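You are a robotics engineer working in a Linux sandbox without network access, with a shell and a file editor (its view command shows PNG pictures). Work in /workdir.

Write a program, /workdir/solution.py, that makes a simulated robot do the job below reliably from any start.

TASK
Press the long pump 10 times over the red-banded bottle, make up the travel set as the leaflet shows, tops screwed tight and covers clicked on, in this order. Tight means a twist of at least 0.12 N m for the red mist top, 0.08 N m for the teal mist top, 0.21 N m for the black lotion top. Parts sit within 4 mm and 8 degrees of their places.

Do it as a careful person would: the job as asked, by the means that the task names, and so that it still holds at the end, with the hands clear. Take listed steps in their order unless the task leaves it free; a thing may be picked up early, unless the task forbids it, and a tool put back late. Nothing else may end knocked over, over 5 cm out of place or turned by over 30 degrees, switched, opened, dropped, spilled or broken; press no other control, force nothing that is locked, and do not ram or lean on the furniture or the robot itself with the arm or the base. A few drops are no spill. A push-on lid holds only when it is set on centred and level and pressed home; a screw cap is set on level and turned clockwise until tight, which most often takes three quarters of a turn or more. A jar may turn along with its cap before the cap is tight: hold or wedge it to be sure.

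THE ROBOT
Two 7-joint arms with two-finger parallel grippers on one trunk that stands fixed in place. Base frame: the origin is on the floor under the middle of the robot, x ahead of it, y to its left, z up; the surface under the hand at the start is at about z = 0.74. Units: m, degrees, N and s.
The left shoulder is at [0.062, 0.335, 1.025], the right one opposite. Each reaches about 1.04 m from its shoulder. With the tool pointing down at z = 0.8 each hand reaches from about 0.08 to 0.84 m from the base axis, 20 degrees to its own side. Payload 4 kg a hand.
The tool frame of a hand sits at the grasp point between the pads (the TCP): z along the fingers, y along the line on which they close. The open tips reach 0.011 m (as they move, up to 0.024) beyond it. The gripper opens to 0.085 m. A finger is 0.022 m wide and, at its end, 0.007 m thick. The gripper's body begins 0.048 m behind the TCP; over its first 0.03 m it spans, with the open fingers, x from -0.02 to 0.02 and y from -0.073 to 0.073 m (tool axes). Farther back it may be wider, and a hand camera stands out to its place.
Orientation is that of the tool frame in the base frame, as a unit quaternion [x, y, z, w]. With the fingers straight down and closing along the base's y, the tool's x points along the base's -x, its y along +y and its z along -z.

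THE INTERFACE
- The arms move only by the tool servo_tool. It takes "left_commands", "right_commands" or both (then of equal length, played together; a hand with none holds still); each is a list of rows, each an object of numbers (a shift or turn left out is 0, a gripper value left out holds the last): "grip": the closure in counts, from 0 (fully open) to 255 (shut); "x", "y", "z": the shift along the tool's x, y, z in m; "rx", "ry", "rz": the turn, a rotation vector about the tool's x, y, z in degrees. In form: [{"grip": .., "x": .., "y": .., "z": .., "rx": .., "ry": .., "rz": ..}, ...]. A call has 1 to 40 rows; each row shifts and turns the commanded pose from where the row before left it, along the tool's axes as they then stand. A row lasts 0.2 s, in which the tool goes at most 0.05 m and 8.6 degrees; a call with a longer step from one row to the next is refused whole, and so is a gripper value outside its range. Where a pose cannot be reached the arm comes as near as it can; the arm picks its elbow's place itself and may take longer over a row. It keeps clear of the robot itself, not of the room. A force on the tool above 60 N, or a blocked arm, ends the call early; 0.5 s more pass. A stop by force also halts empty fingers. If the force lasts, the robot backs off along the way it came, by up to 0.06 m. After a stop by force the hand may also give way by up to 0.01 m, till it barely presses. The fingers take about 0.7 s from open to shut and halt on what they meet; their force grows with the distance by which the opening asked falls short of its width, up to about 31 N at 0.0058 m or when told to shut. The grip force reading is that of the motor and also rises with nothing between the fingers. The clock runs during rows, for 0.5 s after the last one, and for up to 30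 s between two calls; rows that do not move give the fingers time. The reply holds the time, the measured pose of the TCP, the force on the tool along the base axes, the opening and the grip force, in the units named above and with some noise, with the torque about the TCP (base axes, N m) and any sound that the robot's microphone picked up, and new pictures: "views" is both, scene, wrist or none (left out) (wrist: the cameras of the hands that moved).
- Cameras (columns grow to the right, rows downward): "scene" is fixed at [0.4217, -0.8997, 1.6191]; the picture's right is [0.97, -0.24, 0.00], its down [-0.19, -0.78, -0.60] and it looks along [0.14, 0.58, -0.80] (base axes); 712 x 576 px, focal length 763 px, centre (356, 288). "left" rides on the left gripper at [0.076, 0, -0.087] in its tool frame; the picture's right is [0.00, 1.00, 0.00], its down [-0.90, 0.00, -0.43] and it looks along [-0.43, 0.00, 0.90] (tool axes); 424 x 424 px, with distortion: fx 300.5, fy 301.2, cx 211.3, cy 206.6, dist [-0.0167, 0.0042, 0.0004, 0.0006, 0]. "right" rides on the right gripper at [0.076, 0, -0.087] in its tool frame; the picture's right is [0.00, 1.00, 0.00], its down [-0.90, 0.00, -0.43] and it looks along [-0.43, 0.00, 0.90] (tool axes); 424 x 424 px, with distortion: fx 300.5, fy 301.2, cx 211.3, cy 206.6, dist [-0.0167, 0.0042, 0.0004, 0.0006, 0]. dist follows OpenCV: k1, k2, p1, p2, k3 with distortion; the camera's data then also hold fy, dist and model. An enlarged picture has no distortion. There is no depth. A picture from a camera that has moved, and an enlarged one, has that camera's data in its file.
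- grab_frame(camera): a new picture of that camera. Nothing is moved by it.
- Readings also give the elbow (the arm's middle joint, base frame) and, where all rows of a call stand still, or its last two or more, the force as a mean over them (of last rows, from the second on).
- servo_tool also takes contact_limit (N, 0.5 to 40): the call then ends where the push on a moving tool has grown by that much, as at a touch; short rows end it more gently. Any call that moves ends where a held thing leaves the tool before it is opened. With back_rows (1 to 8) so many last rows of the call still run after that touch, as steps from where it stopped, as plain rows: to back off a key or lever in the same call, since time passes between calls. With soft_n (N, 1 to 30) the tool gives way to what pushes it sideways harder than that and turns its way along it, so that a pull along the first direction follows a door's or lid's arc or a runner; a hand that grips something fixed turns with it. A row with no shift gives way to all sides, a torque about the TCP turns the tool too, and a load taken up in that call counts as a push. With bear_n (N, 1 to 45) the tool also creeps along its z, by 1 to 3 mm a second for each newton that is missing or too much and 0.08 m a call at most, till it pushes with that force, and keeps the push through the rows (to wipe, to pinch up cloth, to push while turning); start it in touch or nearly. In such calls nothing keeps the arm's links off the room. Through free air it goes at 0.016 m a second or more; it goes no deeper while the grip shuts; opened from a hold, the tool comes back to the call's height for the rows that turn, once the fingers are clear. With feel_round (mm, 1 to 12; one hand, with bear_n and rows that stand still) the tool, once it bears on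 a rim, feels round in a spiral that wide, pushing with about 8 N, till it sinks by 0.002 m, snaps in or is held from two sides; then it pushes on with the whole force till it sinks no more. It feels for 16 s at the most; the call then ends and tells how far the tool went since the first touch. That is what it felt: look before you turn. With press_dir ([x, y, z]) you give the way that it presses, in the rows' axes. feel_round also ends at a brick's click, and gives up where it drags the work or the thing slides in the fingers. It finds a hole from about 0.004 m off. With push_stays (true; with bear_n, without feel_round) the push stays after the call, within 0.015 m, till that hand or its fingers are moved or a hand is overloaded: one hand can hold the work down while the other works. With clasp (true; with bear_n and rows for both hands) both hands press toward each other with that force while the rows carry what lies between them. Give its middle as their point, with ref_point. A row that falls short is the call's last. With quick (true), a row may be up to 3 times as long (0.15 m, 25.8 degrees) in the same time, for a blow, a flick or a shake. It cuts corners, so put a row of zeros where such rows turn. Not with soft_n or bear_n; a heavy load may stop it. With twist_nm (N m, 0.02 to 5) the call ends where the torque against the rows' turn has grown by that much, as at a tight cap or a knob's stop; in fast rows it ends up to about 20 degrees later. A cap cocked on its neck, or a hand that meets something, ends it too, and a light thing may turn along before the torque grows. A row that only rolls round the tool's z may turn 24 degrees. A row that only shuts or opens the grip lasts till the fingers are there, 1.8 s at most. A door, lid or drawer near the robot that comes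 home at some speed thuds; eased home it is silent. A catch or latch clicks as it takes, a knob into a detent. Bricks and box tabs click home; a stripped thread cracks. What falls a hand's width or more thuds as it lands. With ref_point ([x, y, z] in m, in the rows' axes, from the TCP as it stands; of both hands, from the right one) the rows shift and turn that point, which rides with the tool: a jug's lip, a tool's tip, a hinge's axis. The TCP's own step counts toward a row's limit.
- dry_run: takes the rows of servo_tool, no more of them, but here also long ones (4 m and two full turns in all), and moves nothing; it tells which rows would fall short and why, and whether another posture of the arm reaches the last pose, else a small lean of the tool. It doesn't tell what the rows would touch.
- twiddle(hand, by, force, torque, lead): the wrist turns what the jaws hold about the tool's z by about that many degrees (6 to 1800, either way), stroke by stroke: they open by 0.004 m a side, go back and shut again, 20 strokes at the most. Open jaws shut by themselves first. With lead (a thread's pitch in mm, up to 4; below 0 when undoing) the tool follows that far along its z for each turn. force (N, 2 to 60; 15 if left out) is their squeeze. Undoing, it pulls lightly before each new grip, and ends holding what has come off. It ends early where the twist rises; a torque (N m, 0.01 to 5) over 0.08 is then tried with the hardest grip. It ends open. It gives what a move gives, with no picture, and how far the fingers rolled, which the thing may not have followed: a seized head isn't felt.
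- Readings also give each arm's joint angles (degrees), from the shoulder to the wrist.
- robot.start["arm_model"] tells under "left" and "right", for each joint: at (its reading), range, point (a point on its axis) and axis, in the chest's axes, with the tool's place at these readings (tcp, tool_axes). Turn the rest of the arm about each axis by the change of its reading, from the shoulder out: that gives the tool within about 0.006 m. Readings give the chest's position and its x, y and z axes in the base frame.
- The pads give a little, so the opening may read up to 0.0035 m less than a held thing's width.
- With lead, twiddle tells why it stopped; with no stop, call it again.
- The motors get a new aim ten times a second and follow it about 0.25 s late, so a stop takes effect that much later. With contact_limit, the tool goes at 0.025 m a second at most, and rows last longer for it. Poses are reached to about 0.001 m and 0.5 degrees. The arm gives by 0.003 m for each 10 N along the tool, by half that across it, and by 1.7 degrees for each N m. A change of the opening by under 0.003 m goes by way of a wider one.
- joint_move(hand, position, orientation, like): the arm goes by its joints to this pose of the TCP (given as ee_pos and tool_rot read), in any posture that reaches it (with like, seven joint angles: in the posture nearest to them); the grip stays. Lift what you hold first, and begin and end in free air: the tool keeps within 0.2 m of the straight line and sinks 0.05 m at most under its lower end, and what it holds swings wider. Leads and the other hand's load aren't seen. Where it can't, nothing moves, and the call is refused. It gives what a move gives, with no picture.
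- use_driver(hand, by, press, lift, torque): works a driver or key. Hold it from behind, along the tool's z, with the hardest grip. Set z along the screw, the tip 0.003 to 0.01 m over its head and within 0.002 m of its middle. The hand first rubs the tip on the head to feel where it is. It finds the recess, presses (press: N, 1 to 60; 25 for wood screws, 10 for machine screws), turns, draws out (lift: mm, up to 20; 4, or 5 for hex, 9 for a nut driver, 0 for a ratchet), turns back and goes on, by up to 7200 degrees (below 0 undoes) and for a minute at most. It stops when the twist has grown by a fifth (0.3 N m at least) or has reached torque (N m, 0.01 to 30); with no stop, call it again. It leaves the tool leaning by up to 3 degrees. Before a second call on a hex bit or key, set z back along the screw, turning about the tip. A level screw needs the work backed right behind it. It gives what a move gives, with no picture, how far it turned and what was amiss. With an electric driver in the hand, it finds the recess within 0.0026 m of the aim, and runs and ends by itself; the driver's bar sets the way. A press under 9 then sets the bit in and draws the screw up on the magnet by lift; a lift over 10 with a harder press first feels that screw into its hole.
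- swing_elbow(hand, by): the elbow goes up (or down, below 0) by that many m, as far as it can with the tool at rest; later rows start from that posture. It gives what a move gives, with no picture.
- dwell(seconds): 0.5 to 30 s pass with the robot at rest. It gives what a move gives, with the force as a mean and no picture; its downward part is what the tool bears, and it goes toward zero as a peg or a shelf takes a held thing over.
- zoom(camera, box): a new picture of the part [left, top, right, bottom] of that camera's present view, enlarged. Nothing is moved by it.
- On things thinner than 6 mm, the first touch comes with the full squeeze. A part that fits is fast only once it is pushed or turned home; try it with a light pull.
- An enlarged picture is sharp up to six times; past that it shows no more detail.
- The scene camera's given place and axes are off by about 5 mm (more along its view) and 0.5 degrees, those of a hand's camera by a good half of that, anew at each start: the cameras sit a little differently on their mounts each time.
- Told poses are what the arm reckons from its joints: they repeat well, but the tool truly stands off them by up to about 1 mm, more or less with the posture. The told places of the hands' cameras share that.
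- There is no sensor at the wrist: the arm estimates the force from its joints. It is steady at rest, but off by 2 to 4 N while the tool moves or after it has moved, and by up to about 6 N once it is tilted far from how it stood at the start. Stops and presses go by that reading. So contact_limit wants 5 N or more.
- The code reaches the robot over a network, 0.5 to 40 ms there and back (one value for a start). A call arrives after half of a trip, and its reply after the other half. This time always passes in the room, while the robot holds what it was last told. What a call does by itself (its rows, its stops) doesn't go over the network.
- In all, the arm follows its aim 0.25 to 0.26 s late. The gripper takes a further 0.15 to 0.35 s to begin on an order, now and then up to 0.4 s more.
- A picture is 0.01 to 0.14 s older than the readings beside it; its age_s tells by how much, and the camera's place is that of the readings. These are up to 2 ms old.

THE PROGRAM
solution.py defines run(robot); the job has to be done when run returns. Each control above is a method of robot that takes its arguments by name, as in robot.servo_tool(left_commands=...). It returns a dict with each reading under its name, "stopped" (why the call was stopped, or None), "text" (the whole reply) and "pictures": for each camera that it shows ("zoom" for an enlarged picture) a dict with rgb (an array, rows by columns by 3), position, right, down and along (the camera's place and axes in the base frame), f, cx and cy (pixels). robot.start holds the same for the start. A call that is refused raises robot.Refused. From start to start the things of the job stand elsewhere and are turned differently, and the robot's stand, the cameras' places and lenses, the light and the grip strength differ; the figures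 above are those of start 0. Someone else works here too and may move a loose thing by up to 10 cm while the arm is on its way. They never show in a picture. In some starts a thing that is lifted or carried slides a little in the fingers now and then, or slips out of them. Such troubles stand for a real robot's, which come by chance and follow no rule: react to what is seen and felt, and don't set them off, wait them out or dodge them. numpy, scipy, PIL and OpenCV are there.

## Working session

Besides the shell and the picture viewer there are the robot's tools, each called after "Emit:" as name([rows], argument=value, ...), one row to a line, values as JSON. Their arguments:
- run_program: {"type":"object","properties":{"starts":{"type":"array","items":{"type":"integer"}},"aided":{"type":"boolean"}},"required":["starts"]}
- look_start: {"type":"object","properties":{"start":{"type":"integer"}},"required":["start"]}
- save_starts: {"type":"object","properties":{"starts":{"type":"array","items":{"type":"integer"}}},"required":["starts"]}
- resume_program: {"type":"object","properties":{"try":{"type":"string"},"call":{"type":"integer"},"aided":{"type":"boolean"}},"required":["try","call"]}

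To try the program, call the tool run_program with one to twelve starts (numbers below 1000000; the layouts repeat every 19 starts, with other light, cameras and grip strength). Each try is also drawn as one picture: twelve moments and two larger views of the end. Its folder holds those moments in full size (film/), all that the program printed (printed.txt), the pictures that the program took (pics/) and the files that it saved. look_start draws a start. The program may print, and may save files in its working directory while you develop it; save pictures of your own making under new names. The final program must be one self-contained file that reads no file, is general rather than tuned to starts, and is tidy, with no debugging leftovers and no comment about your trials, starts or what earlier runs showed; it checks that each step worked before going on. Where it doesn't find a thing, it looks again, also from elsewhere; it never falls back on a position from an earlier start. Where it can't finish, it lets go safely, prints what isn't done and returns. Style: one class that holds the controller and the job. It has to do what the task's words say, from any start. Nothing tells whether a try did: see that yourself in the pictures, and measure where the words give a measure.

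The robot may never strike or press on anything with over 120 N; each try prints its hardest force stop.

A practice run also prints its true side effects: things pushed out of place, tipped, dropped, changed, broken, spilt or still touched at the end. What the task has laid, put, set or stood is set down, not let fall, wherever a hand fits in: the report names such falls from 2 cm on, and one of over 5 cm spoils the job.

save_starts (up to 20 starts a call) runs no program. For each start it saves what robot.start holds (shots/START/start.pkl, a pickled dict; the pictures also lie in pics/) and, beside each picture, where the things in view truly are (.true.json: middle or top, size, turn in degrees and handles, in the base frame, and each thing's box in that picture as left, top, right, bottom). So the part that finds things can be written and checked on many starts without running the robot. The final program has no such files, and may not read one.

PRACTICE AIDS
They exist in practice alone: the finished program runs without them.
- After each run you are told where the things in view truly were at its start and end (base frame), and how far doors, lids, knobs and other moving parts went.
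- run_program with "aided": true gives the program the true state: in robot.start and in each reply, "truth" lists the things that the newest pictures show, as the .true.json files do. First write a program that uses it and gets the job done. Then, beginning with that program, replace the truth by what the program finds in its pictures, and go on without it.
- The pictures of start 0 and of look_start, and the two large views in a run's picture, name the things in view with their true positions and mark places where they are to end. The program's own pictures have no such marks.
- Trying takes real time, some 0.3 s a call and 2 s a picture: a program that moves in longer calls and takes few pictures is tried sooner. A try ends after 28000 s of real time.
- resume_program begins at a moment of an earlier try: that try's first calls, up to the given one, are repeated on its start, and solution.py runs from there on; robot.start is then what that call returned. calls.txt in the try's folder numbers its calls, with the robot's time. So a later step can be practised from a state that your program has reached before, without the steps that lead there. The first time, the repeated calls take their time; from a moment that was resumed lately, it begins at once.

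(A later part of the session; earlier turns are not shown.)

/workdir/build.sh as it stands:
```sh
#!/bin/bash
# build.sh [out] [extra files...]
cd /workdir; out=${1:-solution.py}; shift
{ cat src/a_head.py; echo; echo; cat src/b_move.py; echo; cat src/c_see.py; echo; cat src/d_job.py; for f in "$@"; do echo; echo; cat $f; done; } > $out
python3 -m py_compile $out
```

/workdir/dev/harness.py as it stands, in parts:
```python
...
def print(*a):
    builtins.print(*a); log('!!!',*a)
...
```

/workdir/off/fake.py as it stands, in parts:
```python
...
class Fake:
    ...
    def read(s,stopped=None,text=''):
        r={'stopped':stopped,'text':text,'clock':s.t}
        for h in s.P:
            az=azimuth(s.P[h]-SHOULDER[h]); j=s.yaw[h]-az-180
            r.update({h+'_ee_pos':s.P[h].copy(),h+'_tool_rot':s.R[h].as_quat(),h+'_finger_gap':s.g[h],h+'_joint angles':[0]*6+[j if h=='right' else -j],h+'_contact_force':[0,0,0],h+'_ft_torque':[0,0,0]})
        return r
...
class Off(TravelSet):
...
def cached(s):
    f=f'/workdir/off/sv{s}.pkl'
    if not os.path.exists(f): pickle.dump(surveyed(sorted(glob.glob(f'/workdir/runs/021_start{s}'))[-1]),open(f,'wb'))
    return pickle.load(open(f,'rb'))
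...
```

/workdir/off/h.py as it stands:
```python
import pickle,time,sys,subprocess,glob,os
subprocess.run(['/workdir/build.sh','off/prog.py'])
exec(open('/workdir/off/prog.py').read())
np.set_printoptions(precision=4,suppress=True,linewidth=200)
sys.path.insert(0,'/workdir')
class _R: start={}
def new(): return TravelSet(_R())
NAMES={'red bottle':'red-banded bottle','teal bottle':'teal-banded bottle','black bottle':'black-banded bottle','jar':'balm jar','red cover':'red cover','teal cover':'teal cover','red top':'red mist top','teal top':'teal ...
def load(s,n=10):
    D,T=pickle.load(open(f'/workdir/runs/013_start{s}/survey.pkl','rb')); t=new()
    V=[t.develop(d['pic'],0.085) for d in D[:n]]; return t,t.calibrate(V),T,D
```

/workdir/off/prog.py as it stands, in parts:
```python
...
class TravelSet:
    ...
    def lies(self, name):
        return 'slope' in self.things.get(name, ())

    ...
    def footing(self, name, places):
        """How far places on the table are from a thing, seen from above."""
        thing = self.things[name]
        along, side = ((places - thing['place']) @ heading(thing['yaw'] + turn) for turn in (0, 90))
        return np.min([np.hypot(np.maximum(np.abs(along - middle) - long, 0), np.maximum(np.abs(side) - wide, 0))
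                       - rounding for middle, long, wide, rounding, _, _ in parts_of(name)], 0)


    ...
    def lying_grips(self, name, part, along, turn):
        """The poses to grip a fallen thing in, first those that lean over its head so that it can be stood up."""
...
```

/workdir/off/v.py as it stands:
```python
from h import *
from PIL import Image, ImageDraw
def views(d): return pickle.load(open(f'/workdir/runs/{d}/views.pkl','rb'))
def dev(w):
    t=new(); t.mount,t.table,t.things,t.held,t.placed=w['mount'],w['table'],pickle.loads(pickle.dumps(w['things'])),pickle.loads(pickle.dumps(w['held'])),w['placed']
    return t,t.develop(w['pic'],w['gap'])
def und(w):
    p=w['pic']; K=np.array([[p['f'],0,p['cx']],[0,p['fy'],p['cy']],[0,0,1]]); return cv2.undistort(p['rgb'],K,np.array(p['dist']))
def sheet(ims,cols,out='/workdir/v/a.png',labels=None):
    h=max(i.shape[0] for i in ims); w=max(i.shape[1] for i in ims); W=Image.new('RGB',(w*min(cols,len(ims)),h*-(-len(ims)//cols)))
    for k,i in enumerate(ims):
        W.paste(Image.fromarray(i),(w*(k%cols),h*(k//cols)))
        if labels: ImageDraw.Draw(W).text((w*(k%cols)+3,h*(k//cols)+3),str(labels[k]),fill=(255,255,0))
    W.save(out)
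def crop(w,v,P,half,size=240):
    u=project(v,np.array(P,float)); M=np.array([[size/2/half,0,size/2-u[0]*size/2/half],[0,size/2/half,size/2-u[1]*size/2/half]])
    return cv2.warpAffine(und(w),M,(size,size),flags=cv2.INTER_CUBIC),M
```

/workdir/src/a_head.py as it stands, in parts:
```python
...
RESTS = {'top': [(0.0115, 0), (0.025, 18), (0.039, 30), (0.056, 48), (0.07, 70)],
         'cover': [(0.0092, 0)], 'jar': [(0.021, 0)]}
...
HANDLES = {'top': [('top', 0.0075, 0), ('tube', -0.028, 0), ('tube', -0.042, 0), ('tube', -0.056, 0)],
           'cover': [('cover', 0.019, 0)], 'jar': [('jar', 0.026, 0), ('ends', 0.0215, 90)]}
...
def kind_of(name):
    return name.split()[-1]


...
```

```bash
cd /workdir && cat off/q2.py; cat off/dbg.py; cat dev/harness.py
```

```text
from v import *
S=[]
for d in sorted(glob.glob('runs/028_*')+glob.glob('runs/030_*')):
    V=views(d[5:])
    for n in ('teal cover','red cover'):
        G={}
        for i,w in enumerate(V):
            T=w['truth'].get(NAMES[n])
            if T and T['tilt']==90 and not w['held']:
                t,v=dev(w); u=project(v,np.array(T['centre']))
                if in_sight(v,u) and np.linalg.norm(v['place']-T['centre'])<0.36: G.setdefault((tuple(T['centre']),T['yaw']),[]).append((w,v,T))
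        for key,g in G.items():
            if len(g)>2: S.append((True,n,dev(g[0][0])[0],[x[1] for x in g[:3]],np.array(key[0][:2]),0.02))
for d in sorted(glob.glob('runs/027_*'))[:4]:
    V=views(d[5:]); W=[dict(w,mount=V[12]['mount'],table=V[12]['table']) for w in V[:11]]; t=dev(W[0])[0]; vs=[dev(w)[1] for w in W]
    S.append((False,'red cover',t,vs,np.array([.58,-.03]),0.07)); S.append((False,'teal cover',t,vs,np.array([.6,-.25]),0.12))
def variants(tint):
    yield 'old',arc(tint,0.009,0,-80,80,4,(0,1))+flanks(tint,0.0088,0.003,0.025,5)+arc(tint,0.009,0.028,-80,80,4,(0,-1))
    for r in (0.0088,0.008):
        yield 'flank%g'%r,flanks(tint,r,0.002,0.026,6)
        yield 'f+mid%g'%r,flanks(tint,r,0.002,0.026,7)+arc(tint,0.009,0,-30,30,2,(0,1),alone=False)+arc(tint,0.009,0.028,-30,30,2,(0,-1),alone=False)
        yield 'f+side%g'%r,flanks(tint,r,0.002,0.026,7)+arc(tint,0.007,0.0005,-75,75,2,(0,1))+arc(tint,0.007,0.0275,-75,75,2,(0,-1))
names=[k for k,_ in variants('red')]
for k in names:
    out={True:[],False:[]};E=[]
    for true,n,t,vs,c,h in S:
        t.shapes['lying '+n]=np.array(dict(variants(n.split()[0]))[k],float); p,f=t.find_lying(n,vs,c,h); out[true].append(f)
        if true: E.append(1000*np.linalg.norm(p[:2]+0.014*heading(p[3])-c))
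    print(k,np.round(out[True],2),np.round(E,1),np.round(out[False],2))
from fake import *
def why(s,poses,balls,skip=(),hand='right'):
    poses=np.atleast_2d(poses); r=s.room(poses,balls,skip,hand); i,b=np.unravel_index(r.argmin(),r.shape)
    P=poses[i,:3]+attitude(poses[i]).apply(balls[b,:3]); allof=list(s.things)+['left','right']
    d={n:s.distances(P[None],[m for m in allof if m!=n],hand)[0] for n in allof+['clutter/table']}
    n=min(d,key=lambda k:d[k]+(k!='clutter/table')*1e-9)
    return 'room %.1f pose %d %s ball %s vs %s strain %.2f'%(r.min()*1000,i,poses[i].round(3),balls[b].round(3),n,s.strain(poses,hand).max())
g0=Off.glide
def glide(s,path,hand='right',**k):
    balls=hand_balls(s.gap(hand))
    if 'gap' in k:
        if s.held and hand=='right': balls=np.vstack([balls,s.load_balls()])
        P=densify([s.pose(hand),*path],0.005,2)
        if s.room(P,balls,hand=hand).min()<0.005: print('    tight:',s.title,len(P),why(s,P,balls,hand=hand))
    TravelSet.glide(s,path,hand,**k)
Off.glide=glide
def route(s,goal,hand,gap):
    r=TravelSet.route(s,goal,hand,gap)
    if r is None:
        balls=hand_balls(max(s.gap(hand),gap or 0))
        if s.held and hand=='right': balls=np.vstack([balls,s.load_balls()])
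        s.nr=getattr(s,'nr',0)+1
        if s.nr<3: print('    no route:',s.title,'FROM',why(s,s.pose(hand),balls,hand=hand),'\n        TO',why(s,goal,balls,hand=hand))
    return r
Off.route=route
if __name__=='__main__':
    for s in sys.argv[1:]: print(s); trial(*cached(s))
# ======================= development harness =======================
import builtins, pickle, time, traceback, base64, zlib
np.set_printoptions(precision=4, suppress=True, linewidth=220)
NAMES={'red bottle':'red-banded bottle','teal bottle':'teal-banded bottle','black bottle':'black-banded bottle','jar':'balm jar','red cover':'red cover','teal cover':'teal cover','red top':'red mist top','teal top':'teal mist top','black top':'black lotion top','caddy':'bamboo caddy','pump':'round sanitiser bottle','rack':'drying stand','leaflet':'travel set leaflet'}
_log=open('log.txt','w')
def log(*a): builtins.print(*a,file=_log,flush=True)
def print(*a):
    builtins.print(*a); log('!!!',*a)
def extra(r): return [l for l in r['text'].split('\n') if l and not l.startswith(('left_','right_','chest','clock','right joints','left joints'))]
class Proxy:
    def __init__(s,robot,n=0):
        s.r=robot; s.start=robot.start; s.Refused=robot.Refused; s.n=n; s.T={}; s.seen={}; s.job=None; s.rel=None; s.take(robot.start)
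    def take(s,r):
        for t in r.get('truth') or []:
            old=s.T.get(t['name']); s.T[t['name']]=t; s.seen[t['name']]=s.n
            j=s.job; held=j.held['name'] if j and j.held else None
            if held and NAMES[held]==t['name'] and 'right_ee_pos' in r:
                rel=Rotation.from_quat(r['right_tool_rot']).inv().apply(np.subtract(t['centre'],r['right_ee_pos']))
                if s.rel is None or s.rel[0] is not j.held: s.rel=(j.held,rel,t.get('tilt',0))
                elif np.linalg.norm(rel-s.rel[1])>0.003 or abs(t.get('tilt',0)-s.rel[2])>2:
                    log('      ~ IN HAND',t['name'],((rel-s.rel[1])*1000).round(1),t['centre'],'yaw',t.get('yaw'),'tilt',t.get('tilt')); s.rel=(j.held,rel,t.get('tilt',0))
                continue
            if old and t['name'] in NAMES.values() and (np.linalg.norm(np.subtract(old['centre'],t['centre']))>0.004 or abs(old.get('tilt',0)-t.get('tilt',0))>3):
                log('      ~',t['name'],old['centre'],'->',t['centre'],'yaw',t.get('yaw'),'tilt',t.get('tilt'))
    def __getattr__(s,name):
        def call(**kw):
            s.n+=1
            try: r=getattr(s.r,name)(**kw)
            except s.Refused as e:
                log('  #%d %s REFUSED %s'%(s.n,name,str(e)[:200])); raise
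            if name=='dry_run':
                if 'short' in r['text']: log('  #%d dry'%s.n,r['text'][:230].replace('\n',' '))
                return r
            h=kw.get('hand') or ('left' if 'left_commands' in kw else 'right')
            if h+'_ee_pos' in r:
                rows=kw.get(h+'_commands') or []
                R=Rotation.from_quat(r[h+'_tool_rot']); yaw=azimuth(R.apply([0,1,0]))-90; f=R.apply([0,0,1])
                opt=' '.join('%s=%s'%(k[:5],v) for k,v in kw.items() if k in('contact_limit','twist_nm','bear_n','feel_round','views'))
                log('  #%d %.1f %s%d %s'%(s.n,r['clock'],h[0] if name=='servo_tool' else name,len(rows),opt),np.array(r[h+'_ee_pos']),'y%.1f p%.1f'%(yaw%360,np.degrees(np.arctan2(f[:2]@heading(yaw),-f[2]))),'F',r[h+'_contact_force'],'Tz',r[h+'_ft_torque'][2],'g',r[h+'_finger_gap'],'j',np.round(r[h+'_joint angles']).astype(int).tolist(),(r['stopped'] or '')[:90],' '.join(e[:160] for e in extra(r) if not e.startswith('stopped')) if r['stopped'] or 'heard' in r['text'] or 'feel_round' in kw else '')
            s.take(r); return r
        return call
def foot_of(t):
    c=np.array(t['centre']); return c
STATE=('mount','table','things','held','placed','way','clutter','table_edge','presses')
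class Dev(TravelSet):
    def __init__(s,robot):
        super().__init__(robot); s.views=[]; s.depth=0; s.title=''
    def state(s): return {k:getattr(s,k) for k in s.__dict__ if k not in('robot','now','shapes','views','depth','title')}
    def look(s):
        v=super().look()
        s.views.append(dict(n=s.robot.n,title=s.title,pic=s.now['pictures']['right'],gap=s.gap(),pose=s.pose(),frame=s.frame(),held=pickle.loads(pickle.dumps(s.held)),things=pickle.loads(pickle.dumps(s.things)),truth={k:t for k,t in s.robot.T.items() if s.robot.seen[k]==s.robot.n},mount=s.mount,table=s.table,placed=list(s.placed)))
        return v
    def err(s,name,place=None):
        t=s.robot.T.get(NAMES.get(name))
        if not t or name not in s.things: return ''
        p=s.things[name]['place'] if place is None else place
        return '%s err %s tilt %s z %s/%.4f yaw %s/%.0f (age %d)'%(name,((p-t['centre'][:2])*1000).round(1),t.get('tilt'),t.get('foot_top_z'),s.things[name]['base'],t.get('yaw'),wrap(s.things[name]['yaw']),s.robot.n-s.robot.seen[t['name']])
    def spot(s,name,views,centre,half):
        s.fits=[]; ok=super().spot(name,views,centre,half); log('    spot',ok,'fit %.2f'%max(s.fits or [0]),s.err(name) or name); return ok
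    def sharpen(s,*a):
        r=super().sharpen(*a); s.fits=getattr(s,'fits',[])+[r[1]]; return r
    def inspect_load(s,view):
        n=s.held['name']; f0=s.held['foot']; s.fits=[0]; super().inspect_load(view); log('    load',s.err(n),'slid %.1f'%(1000*np.linalg.norm(s.held['foot']-f0)),'seen',(s.held['seen']*1000).round(1))
    def sight(s,slot,goal,*a):
        p=goal['place'].copy(); super().sight(slot,goal,*a); log('    sight shift',((goal['place']-p)*1000).round(1),'fit %.2f'%max(s.fits[1:]),goal['place'])
    def release(s,*a,**k):
        n=s.held['name']; super().release(*a,**k); log('    released',s.err(n))
    def find_spout(s,views,place):
        r=super().find_spout(views,place); t=s.robot.T.get('long pump')
        log('    spout',r,azimuth(np.subtract(t['centre'],t['handles'][0])) if t else ''); return r
    def find_lotion_spout(s,view):
        r=super().find_lotion_spout(view); T=s.robot.T; log('    lotion',wrap(r[0]),'%.2f'%r[1],'true',T.get(NAMES['black top'],{}).get('yaw'),'caddy',T.get(NAMES['caddy'],{}).get('yaw'),wrap(s.things['caddy']['yaw'])); return r
    def lower(s,place,base,*a):
        r=super().lower(place,base,*a); log('    lower left %.4f'%r,s.err(s.held['name'])); return r
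    def feel_in(s,*a):
        n=s.robot.n; super().feel_in(*a); log('    felt in',s.robot.n-n-1)
    def tops(s,tint):
        T=s.robot.T; a,b=T.get(NAMES[tint+' top'],{}),T.get(NAMES[tint+' bottle'],{})
        return 'rel %.0f top %s bot %s dz %.1f tilt %s'%(wrap(a.get('yaw',0)-b.get('yaw',0)),a.get('yaw'),b.get('yaw'),1000*(a['centre'][2]-b['centre'][2]),b.get('tilt')) if a and b else ''
    def turn(s,degrees,*a,**k):
        ap=lambda:s.frame()[0][2]-s.frame('left')[0][2]
        tint=s.held['name'].split()[0]; a0=ap(); t0=s.tops(tint); F=s.now['right_contact_force'][2]; r=super().turn(degrees,*a,**k)
        log('    turned %.0f creep %.2f Fz %.1f->%.1f |'%(r,1000*(ap()-a0),F,s.now['right_contact_force'][2]),t0 if abs(degrees-30)<1e-6 else '','=>',s.tops(tint)); return r
    def nudge(s,shift,*a,**k):
        ap=lambda:s.frame()[0][2]-s.frame('left')[0][2]
        a0=ap(); r=super().nudge(shift,*a,**k)
        if shift[2]==TRIAL_PULL: log('    pulled %.2f'%(1000*(ap()-a0)),'grip',s.now['right_gripper_force'],s.now['left_gripper_force'])
        return r
    def candidates(s,views,shape,base,centre,half):
        r=super().candidates(views,shape,base,centre,half)
        if s.title=='checking the set' and half==0.004: log('    check',((r[0][0]-centre)*1000).round(1),'fit %.2f'%r[0][1])
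        return r
    def work_spot(s):
        r=super().work_spot(); log('    work spot',r); return r
    def save(s):
        pickle.dump(s.views,open('views.pkl','wb'))
    def steps(s):
        def wrapped(i,title,step):
            def go():
                s.title=title; t0=time.process_time()
                log('== %d %s  call %d clock %.1f'%(i,title,s.robot.n,s.now['clock']))
                if not hasattr(s,'mark%d'%i):
                    setattr(s,'mark%d'%i,1); pickle.dump((s.robot.n,{k:v for k,v in s.state().items() if not k.startswith('mark')}),open('state%02d.pkl'%i,'wb'))
                try: step()
                except RuntimeError: raise
                except Exception: log(traceback.format_exc()); raise
                finally: log('   cpu %.1f'%(time.process_time()-t0)); s.save()
            return go
        return [(t,wrapped(i,t,f)) for i,(t,f) in enumerate(super().steps())][FIRST:LAST]
FIRST,LAST,RESUME=0,99,None
def begin(robot):
    n,state=pickle.loads(zlib.decompress(base64.b64decode(RESUME))) if RESUME else (0,{})
    job=Dev(Proxy(robot,n)); job.__dict__.update(state); job.robot.job=job; return job
def run(robot):
    job=begin(robot)
    try: job.work()
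    except Exception: log(traceback.format_exc()); raise
    finally: job.save()
```

```bash
cd /workdir && export PYTHONPATH=$PYTHONPATH:off OMP_NUM_THREADS=1 && cat off/fake.py | head -80; cat > off/q3.py <<'E'
from fake import *
import fake
for s in ('0','4','13'):
    a=cached(s)
    print(s,type(a),[type(x) for x in a])
E
python3 off/q3.py
```

```text
from h import *
import traceback
class Refused(Exception): pass
class Fake:
    Refused=Refused
    def __init__(s,pose):
        s.P={'right':np.array(pose[:3],float),'left':np.array([.4,.4,1.15])}; s.R={'right':attitude(pose),'left':attitude([0,0,0,90,0])}
        s.yaw={'right':pose[3],'left':90.}; s.g={'right':.085,'left':.085}; s.t=0; s.calls=0; s.pics=0; s.job=None; s.turned=0; s.start=s.read()
    def read(s,stopped=None,text=''):
        r={'stopped':stopped,'text':text,'clock':s.t}
        for h in s.P:
            az=azimuth(s.P[h]-SHOULDER[h]); j=s.yaw[h]-az-180
            r.update({h+'_ee_pos':s.P[h].copy(),h+'_tool_rot':s.R[h].as_quat(),h+'_finger_gap':s.g[h],h+'_joint angles':[0]*6+[j if h=='right' else -j],h+'_contact_force':[0,0,0],h+'_ft_torque':[0,0,0]})
        return r
    def dry_run(s,**k):
        s.calls+=1; return {'text':'ok'}
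    def joint_move(s,hand,position,orientation,like):
        s.P[hand]=np.array(position); s.R[hand]=Rotation.from_quat(orientation); s.yaw[hand]=90 if hand=='left' else 0; s.t+=8; return s.read()
    def dwell(s,seconds): s.t+=seconds; return s.read()
    def servo_tool(s,left_commands=None,right_commands=None,**k):
        h='left' if left_commands else 'right'; s.calls+=1; s.t+=0.5; job=s.job
        for row in left_commands or right_commands:
            d=np.array([row.get(a,0) for a in 'xyz']); w=np.array([row.get('r'+a,0) for a in 'xyz'])
            assert np.linalg.norm(d)<0.05 and (np.linalg.norm(w)<8.6 or (np.linalg.norm(w)<24 and abs(w[:2]).max()<1e-9)),row
            s.P[h]=s.P[h]+s.R[h].apply(d); s.R[h]=s.R[h]*Rotation.from_rotvec(w,degrees=True)
            s.yaw[h]+=wrap(azimuth(s.R[h].apply([0,1,0]))-90-s.yaw[h]); s.t+=max(0.2,np.linalg.norm(d)/0.025 if 'contact_limit' in k else 0)
            if 'grip' in row:
                s.g[h]=np.interp(row['grip'],[0,80,160,200,255],[.085,.0583,.0312,.0184,0]); s.t+=0.6*(len(row)==1)
                tip=s.P[h]+s.R[h].apply([0,0,0.012])
                for n,t in job.things.items():
                    if kind_of(n) in GRIPS and np.linalg.norm(tip[:2]-t['place'])<0.016 and 0<tip[2]-t['base']-GRIPS[kind_of(n)][3]<0.032: s.g[h]=max(s.g[h],GRIPS[kind_of(n)][0])
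        return s.read(text='heard: snap\n')
class Off(TravelSet):
    def look(s): s.robot.pics+=1; s.robot.t+=0.7; return {}
    def spot(s,*a): return True
    def sharpen(s,views,shape,place,base): return place.copy(),1
    def inspect_load(s,v): pass
    def load_offset(s,v): return np.zeros(3)
    def candidates(s,views,shape,base,centre,half): return [(centre.copy(),1)]
    def find_lotion_spout(s,v): return wrap(s.things['black top']['yaw']),1
    def find_spout(s,v,p): return s.things['pump']['yaw'],1
    def lower(s,place,base,*k):
        s.move([s.carrying(place,base,s.pose()[3])],step=0.004,contact_limit=6); return 0
    def is_tight(s,t): super().is_tight(t); return True
    def nudge(s,shift,*a,**k):
        if abs(shift[2])==TRIAL_PULL and s.held and kind_of(s.held['name'])=='top': return
        if s.title.startswith('fill') and not s.held and s.gap()<0.002 and abs(shift[2])>0.003:
            s.robot.t+=1.2; z=s.robot.P['right'][2]
            if shift[2]<-0.02: s.robot.P['right'][2]-=0.028
            if shift[2]>0.02: s.robot.P['right'][2]+=0.028
            s.now.update(s.robot.read()); return
        return super().nudge(shift,*a,**k)
    def fetch(s,name,*a):
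        super().fetch(name,*a); p=s.pose(); s.notes.append('%s y%.0f p%.0f'%(name[0]+name.split()[-1][0],p[3],p[4]))
    def release(s,**k):
        if not k: s.notes[-1]+='>%.0f'%s.pose()[3]
        super().release(**k)
    def glide(s,path,hand='right',**k):
        balls=hand_balls(s.gap(hand))
        if k.get('step') in (0.025,0.04) and 'gap' in k:
            if s.held and hand=='right': balls=np.vstack([balls,s.load_balls()])
            r=s.room(densify([s.pose(hand),*path],0.005,2),balls,hand=hand).min()
            if r<0.005: s.notes.append('[room %.0f]'%(r*1000))
        super().glide(path,hand,**k)
    def work_spot(s):
        r=super().work_spot(); s.notes.append('spot %s %d way %d'%(r[0].round(2),r[1],r[2])); return r
    def steps(s):
        def w(t,f):
            def g(): s.title=t; f()
            return g
        return [(t,w(t,f)) for t,f in super().steps()[1:]]
def trial(state,pose):
    f=Fake(pose); j=Off(f); f.job=j; j.__dict__.update(state); j.notes=[]; t0=time.time()
    try: j.work()
    except Exception: print(traceback.format_exc())
    print('  ',' | '.join(j.notes)); print('   sim %.0f s, %d calls, %d pics, cpu %.0f'%(f.t,f.calls,f.pics,time.time()-t0)); return j
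def surveyed(d):
    V=pickle.load(open(d+'/views.pkl','rb'))[:11]
    class S(TravelSet):
        def glide(s,*a,**k): pass
0 <class 'tuple'> [<class 'dict'>, <class 'numpy.ndarray'>]
4 <class 'tuple'> [<class 'dict'>, <class 'numpy.ndarray'>]Traceback (most recent call last):
  File "/workdir/off/q3.py", line 4, in <module>
    a=cached(s)
  File "/workdir/off/fake.py", line 93, in cached
    if not os.path.exists(f): pickle.dump(surveyed(sorted(glob.glob(f'/workdir/runs/021_start{s}'))[-1]),open(f,'wb'))
                                                   ~~~~~~~~~~~~~~~~~~~~~~~~~~~~~~~~~~~~~~~~~~~~~~~~^^^^
IndexError: list index out of range
```

```bash
cd /workdir && export PYTHONPATH=$PYTHONPATH:off OMP_NUM_THREADS=1 && cat > off/q3.py <<'E'
from fake import *
import copy
rng=np.random.default_rng(0)
for s in ('0','4'):
    state,pose=cached(s)
    for name in ('jar','teal cover'):
      for k in range(4):
        f=Fake(pose); j=Off(f); f.job=j; j.__dict__.update(copy.deepcopy(state)); j.notes=[]
        while True:
            p=np.array([0.5,-0.38])+rng.uniform(-.1,.1,2)
            room=min(float(np.min(j.footing(o,p[None,None]))) for o in j.things if o!=name)
            if room>0.035: break
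        yaw=rng.uniform(0,360)
        j.things[name].update(place=p,base=j.table+RESTS[kind_of(name)][0][0],yaw=yaw,slope=0)
        j.dropped.add(name)
        t0=time.time()
        out=[]
        for part,along,turn in HANDLES[kind_of(name)]:
            P=j.lying_grips(name,part,along,turn); out.append((part,len(P),P[0].round(3) if len(P) else None))
        print(s,name,p.round(3),'room %.3f yaw %.0f'%(room,yaw),j.lies(name),out,'%.1fs'%(time.time()-t0))
E
python3 off/q3.py; python3 off/dbg.py 0 4
```

```text
0 jar [ 0.408 -0.477] room 0.076 yaw 293 True [('jar', 40, array([  0.423,  -0.511,   0.776, 292.777, -50.   ])), ('ends', 33, array([ 0.417, -0.497,  0.775, 22.777,  0.   ]))] 0.6s
0 jar [ 0.583 -0.359] room 0.048 yaw 263 True [('jar', 23, array([  0.58 ,  -0.382,   0.777,  82.619, -10.   ])), ('ends', 0, None)] 0.8s
0 jar [ 0.563 -0.479] room 0.046 yaw 309 True [('jar', 15, array([  0.579,  -0.5  ,   0.775, 308.666,   0.   ])), ('ends', 24, array([ 0.576, -0.497,  0.776, 38.666,  5.   ]))] 0.7s
0 jar [ 0.407 -0.334] room 0.056 yaw 63 True [('jar', 40, array([  0.422,  -0.304,   0.778, 243.236,  30.   ])), ('ends', 25, array([  0.416,  -0.315,   0.775, 153.236,   0.   ]))] 0.6s
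0 teal cover [ 0.406 -0.455] room 0.071 yaw 241 True [('cover', 35, array([  0.391,  -0.482,   0.768, 241.425, -50.   ]))] 0.6s
0 teal cover [ 0.529 -0.357] room 0.039 yaw 138 True [('cover', 20, array([  0.51 ,  -0.34 ,   0.77 , 318.124,  25.   ]))] 0.8s
0 teal cover [ 0.599 -0.284] room 0.067 yaw 247 True [('cover', 26, array([ 0.592, -0.3  ,  0.769, 66.795, -5.   ]))] 0.8s
0 teal cover [ 0.462 -0.383] room 0.041 yaw 320 True [('cover', 14, array([  0.473,  -0.392,   0.77 , 140.216, -20.   ]))] 0.6s
4 jar [ 0.478 -0.302] room 0.084 yaw 82 True [('jar', 40, array([  0.484,  -0.265,   0.776,  81.777, -55.   ])), ('ends', 29, array([  0.481,  -0.281,   0.776, 171.777,   0.   ]))] 0.6s
4 jar [ 0.448 -0.305] room 0.101 yaw 21 True [('jar', 29, array([  0.481,  -0.292,   0.778, 201.084,  40.   ])), ('ends', 40, array([  0.468,  -0.297,   0.776, 111.084,   0.   ]))] 0.6s
4 jar [ 0.49  -0.321] room 0.062 yaw 83 True [('jar', 40, array([  0.495,  -0.283,   0.776,  83.031, -55.   ])), ('ends', 34, array([  0.493,  -0.299,   0.776, 173.031,   0.   ]))] 0.7s
4 jar [ 0.41  -0.399] room 0.065 yaw 71 True [('jar', 40, array([  0.422,  -0.363,   0.776,  71.465, -55.   ])), ('ends', 37, array([  0.417,  -0.379,   0.776, 161.465,   0.   ]))] 0.6s
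4 teal cover [ 0.418 -0.364] room 0.075 yaw 108 True [('cover', 40, array([  0.409,  -0.335,   0.768, 107.531, -50.   ]))] 0.6s
4 teal cover [ 0.421 -0.354] room 0.080 yaw 334 True [('cover', 27, array([  0.445,  -0.366,   0.771, 153.776,  30.   ]))] 0.6s
4 teal cover [ 0.488 -0.289] room 0.087 yaw 180 True [('cover', 43, array([  0.463,  -0.289,   0.771, 359.962,  25.   ]))] 0.6s
4 teal cover [ 0.485 -0.356] room 0.038 yaw 358 True [('cover', 0, None)] 0.6s
0
The travel set is made up.
   rb y270 p50>300 | spot [ 0.47 -0.3 ] 30 way -60 | cc y67 p-0>210 | rb y300 p50>290 | tb y30 p0>30 | bb y210 p0>210 | rt y240 p-10 | tt y230 p-10 | bt y175 p-10 | rc y210 p-0>210 | tc y200 p0>200 | jj y250 p10>210
   sim 567 s, 344 calls, 48 pics, cpu 9
4
    tight: the jar 96 room 4.0 pose 87 [ 0.529 -0.428  0.915 40.    20.   ] ball [-0.006  0.     0.059  0.   ] vs black top strain 0.00
The travel set is made up.
   rb y280 p50>290 | spot [ 0.59 -0.38] -142 way -52 | cc y219 p-0>218 | rb y290 p50>290 | tb y220 p-0>220 | bb y210 p-20>210 | rt y250 p-20 | tt y220 p-10 | bt y184 p-10 | rc y210 p0>210 | tc y140 p0>180 | jj y40 p20>40
   sim 563 s, 346 calls, 49 pics, cpu 10
```

```bash
cd /workdir && ./build.sh solution.py dev/harness.py dev/drop5.py && python3 -c "import ast;ast.parse(open('solution.py').read())"
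```

```text
(no output)
```

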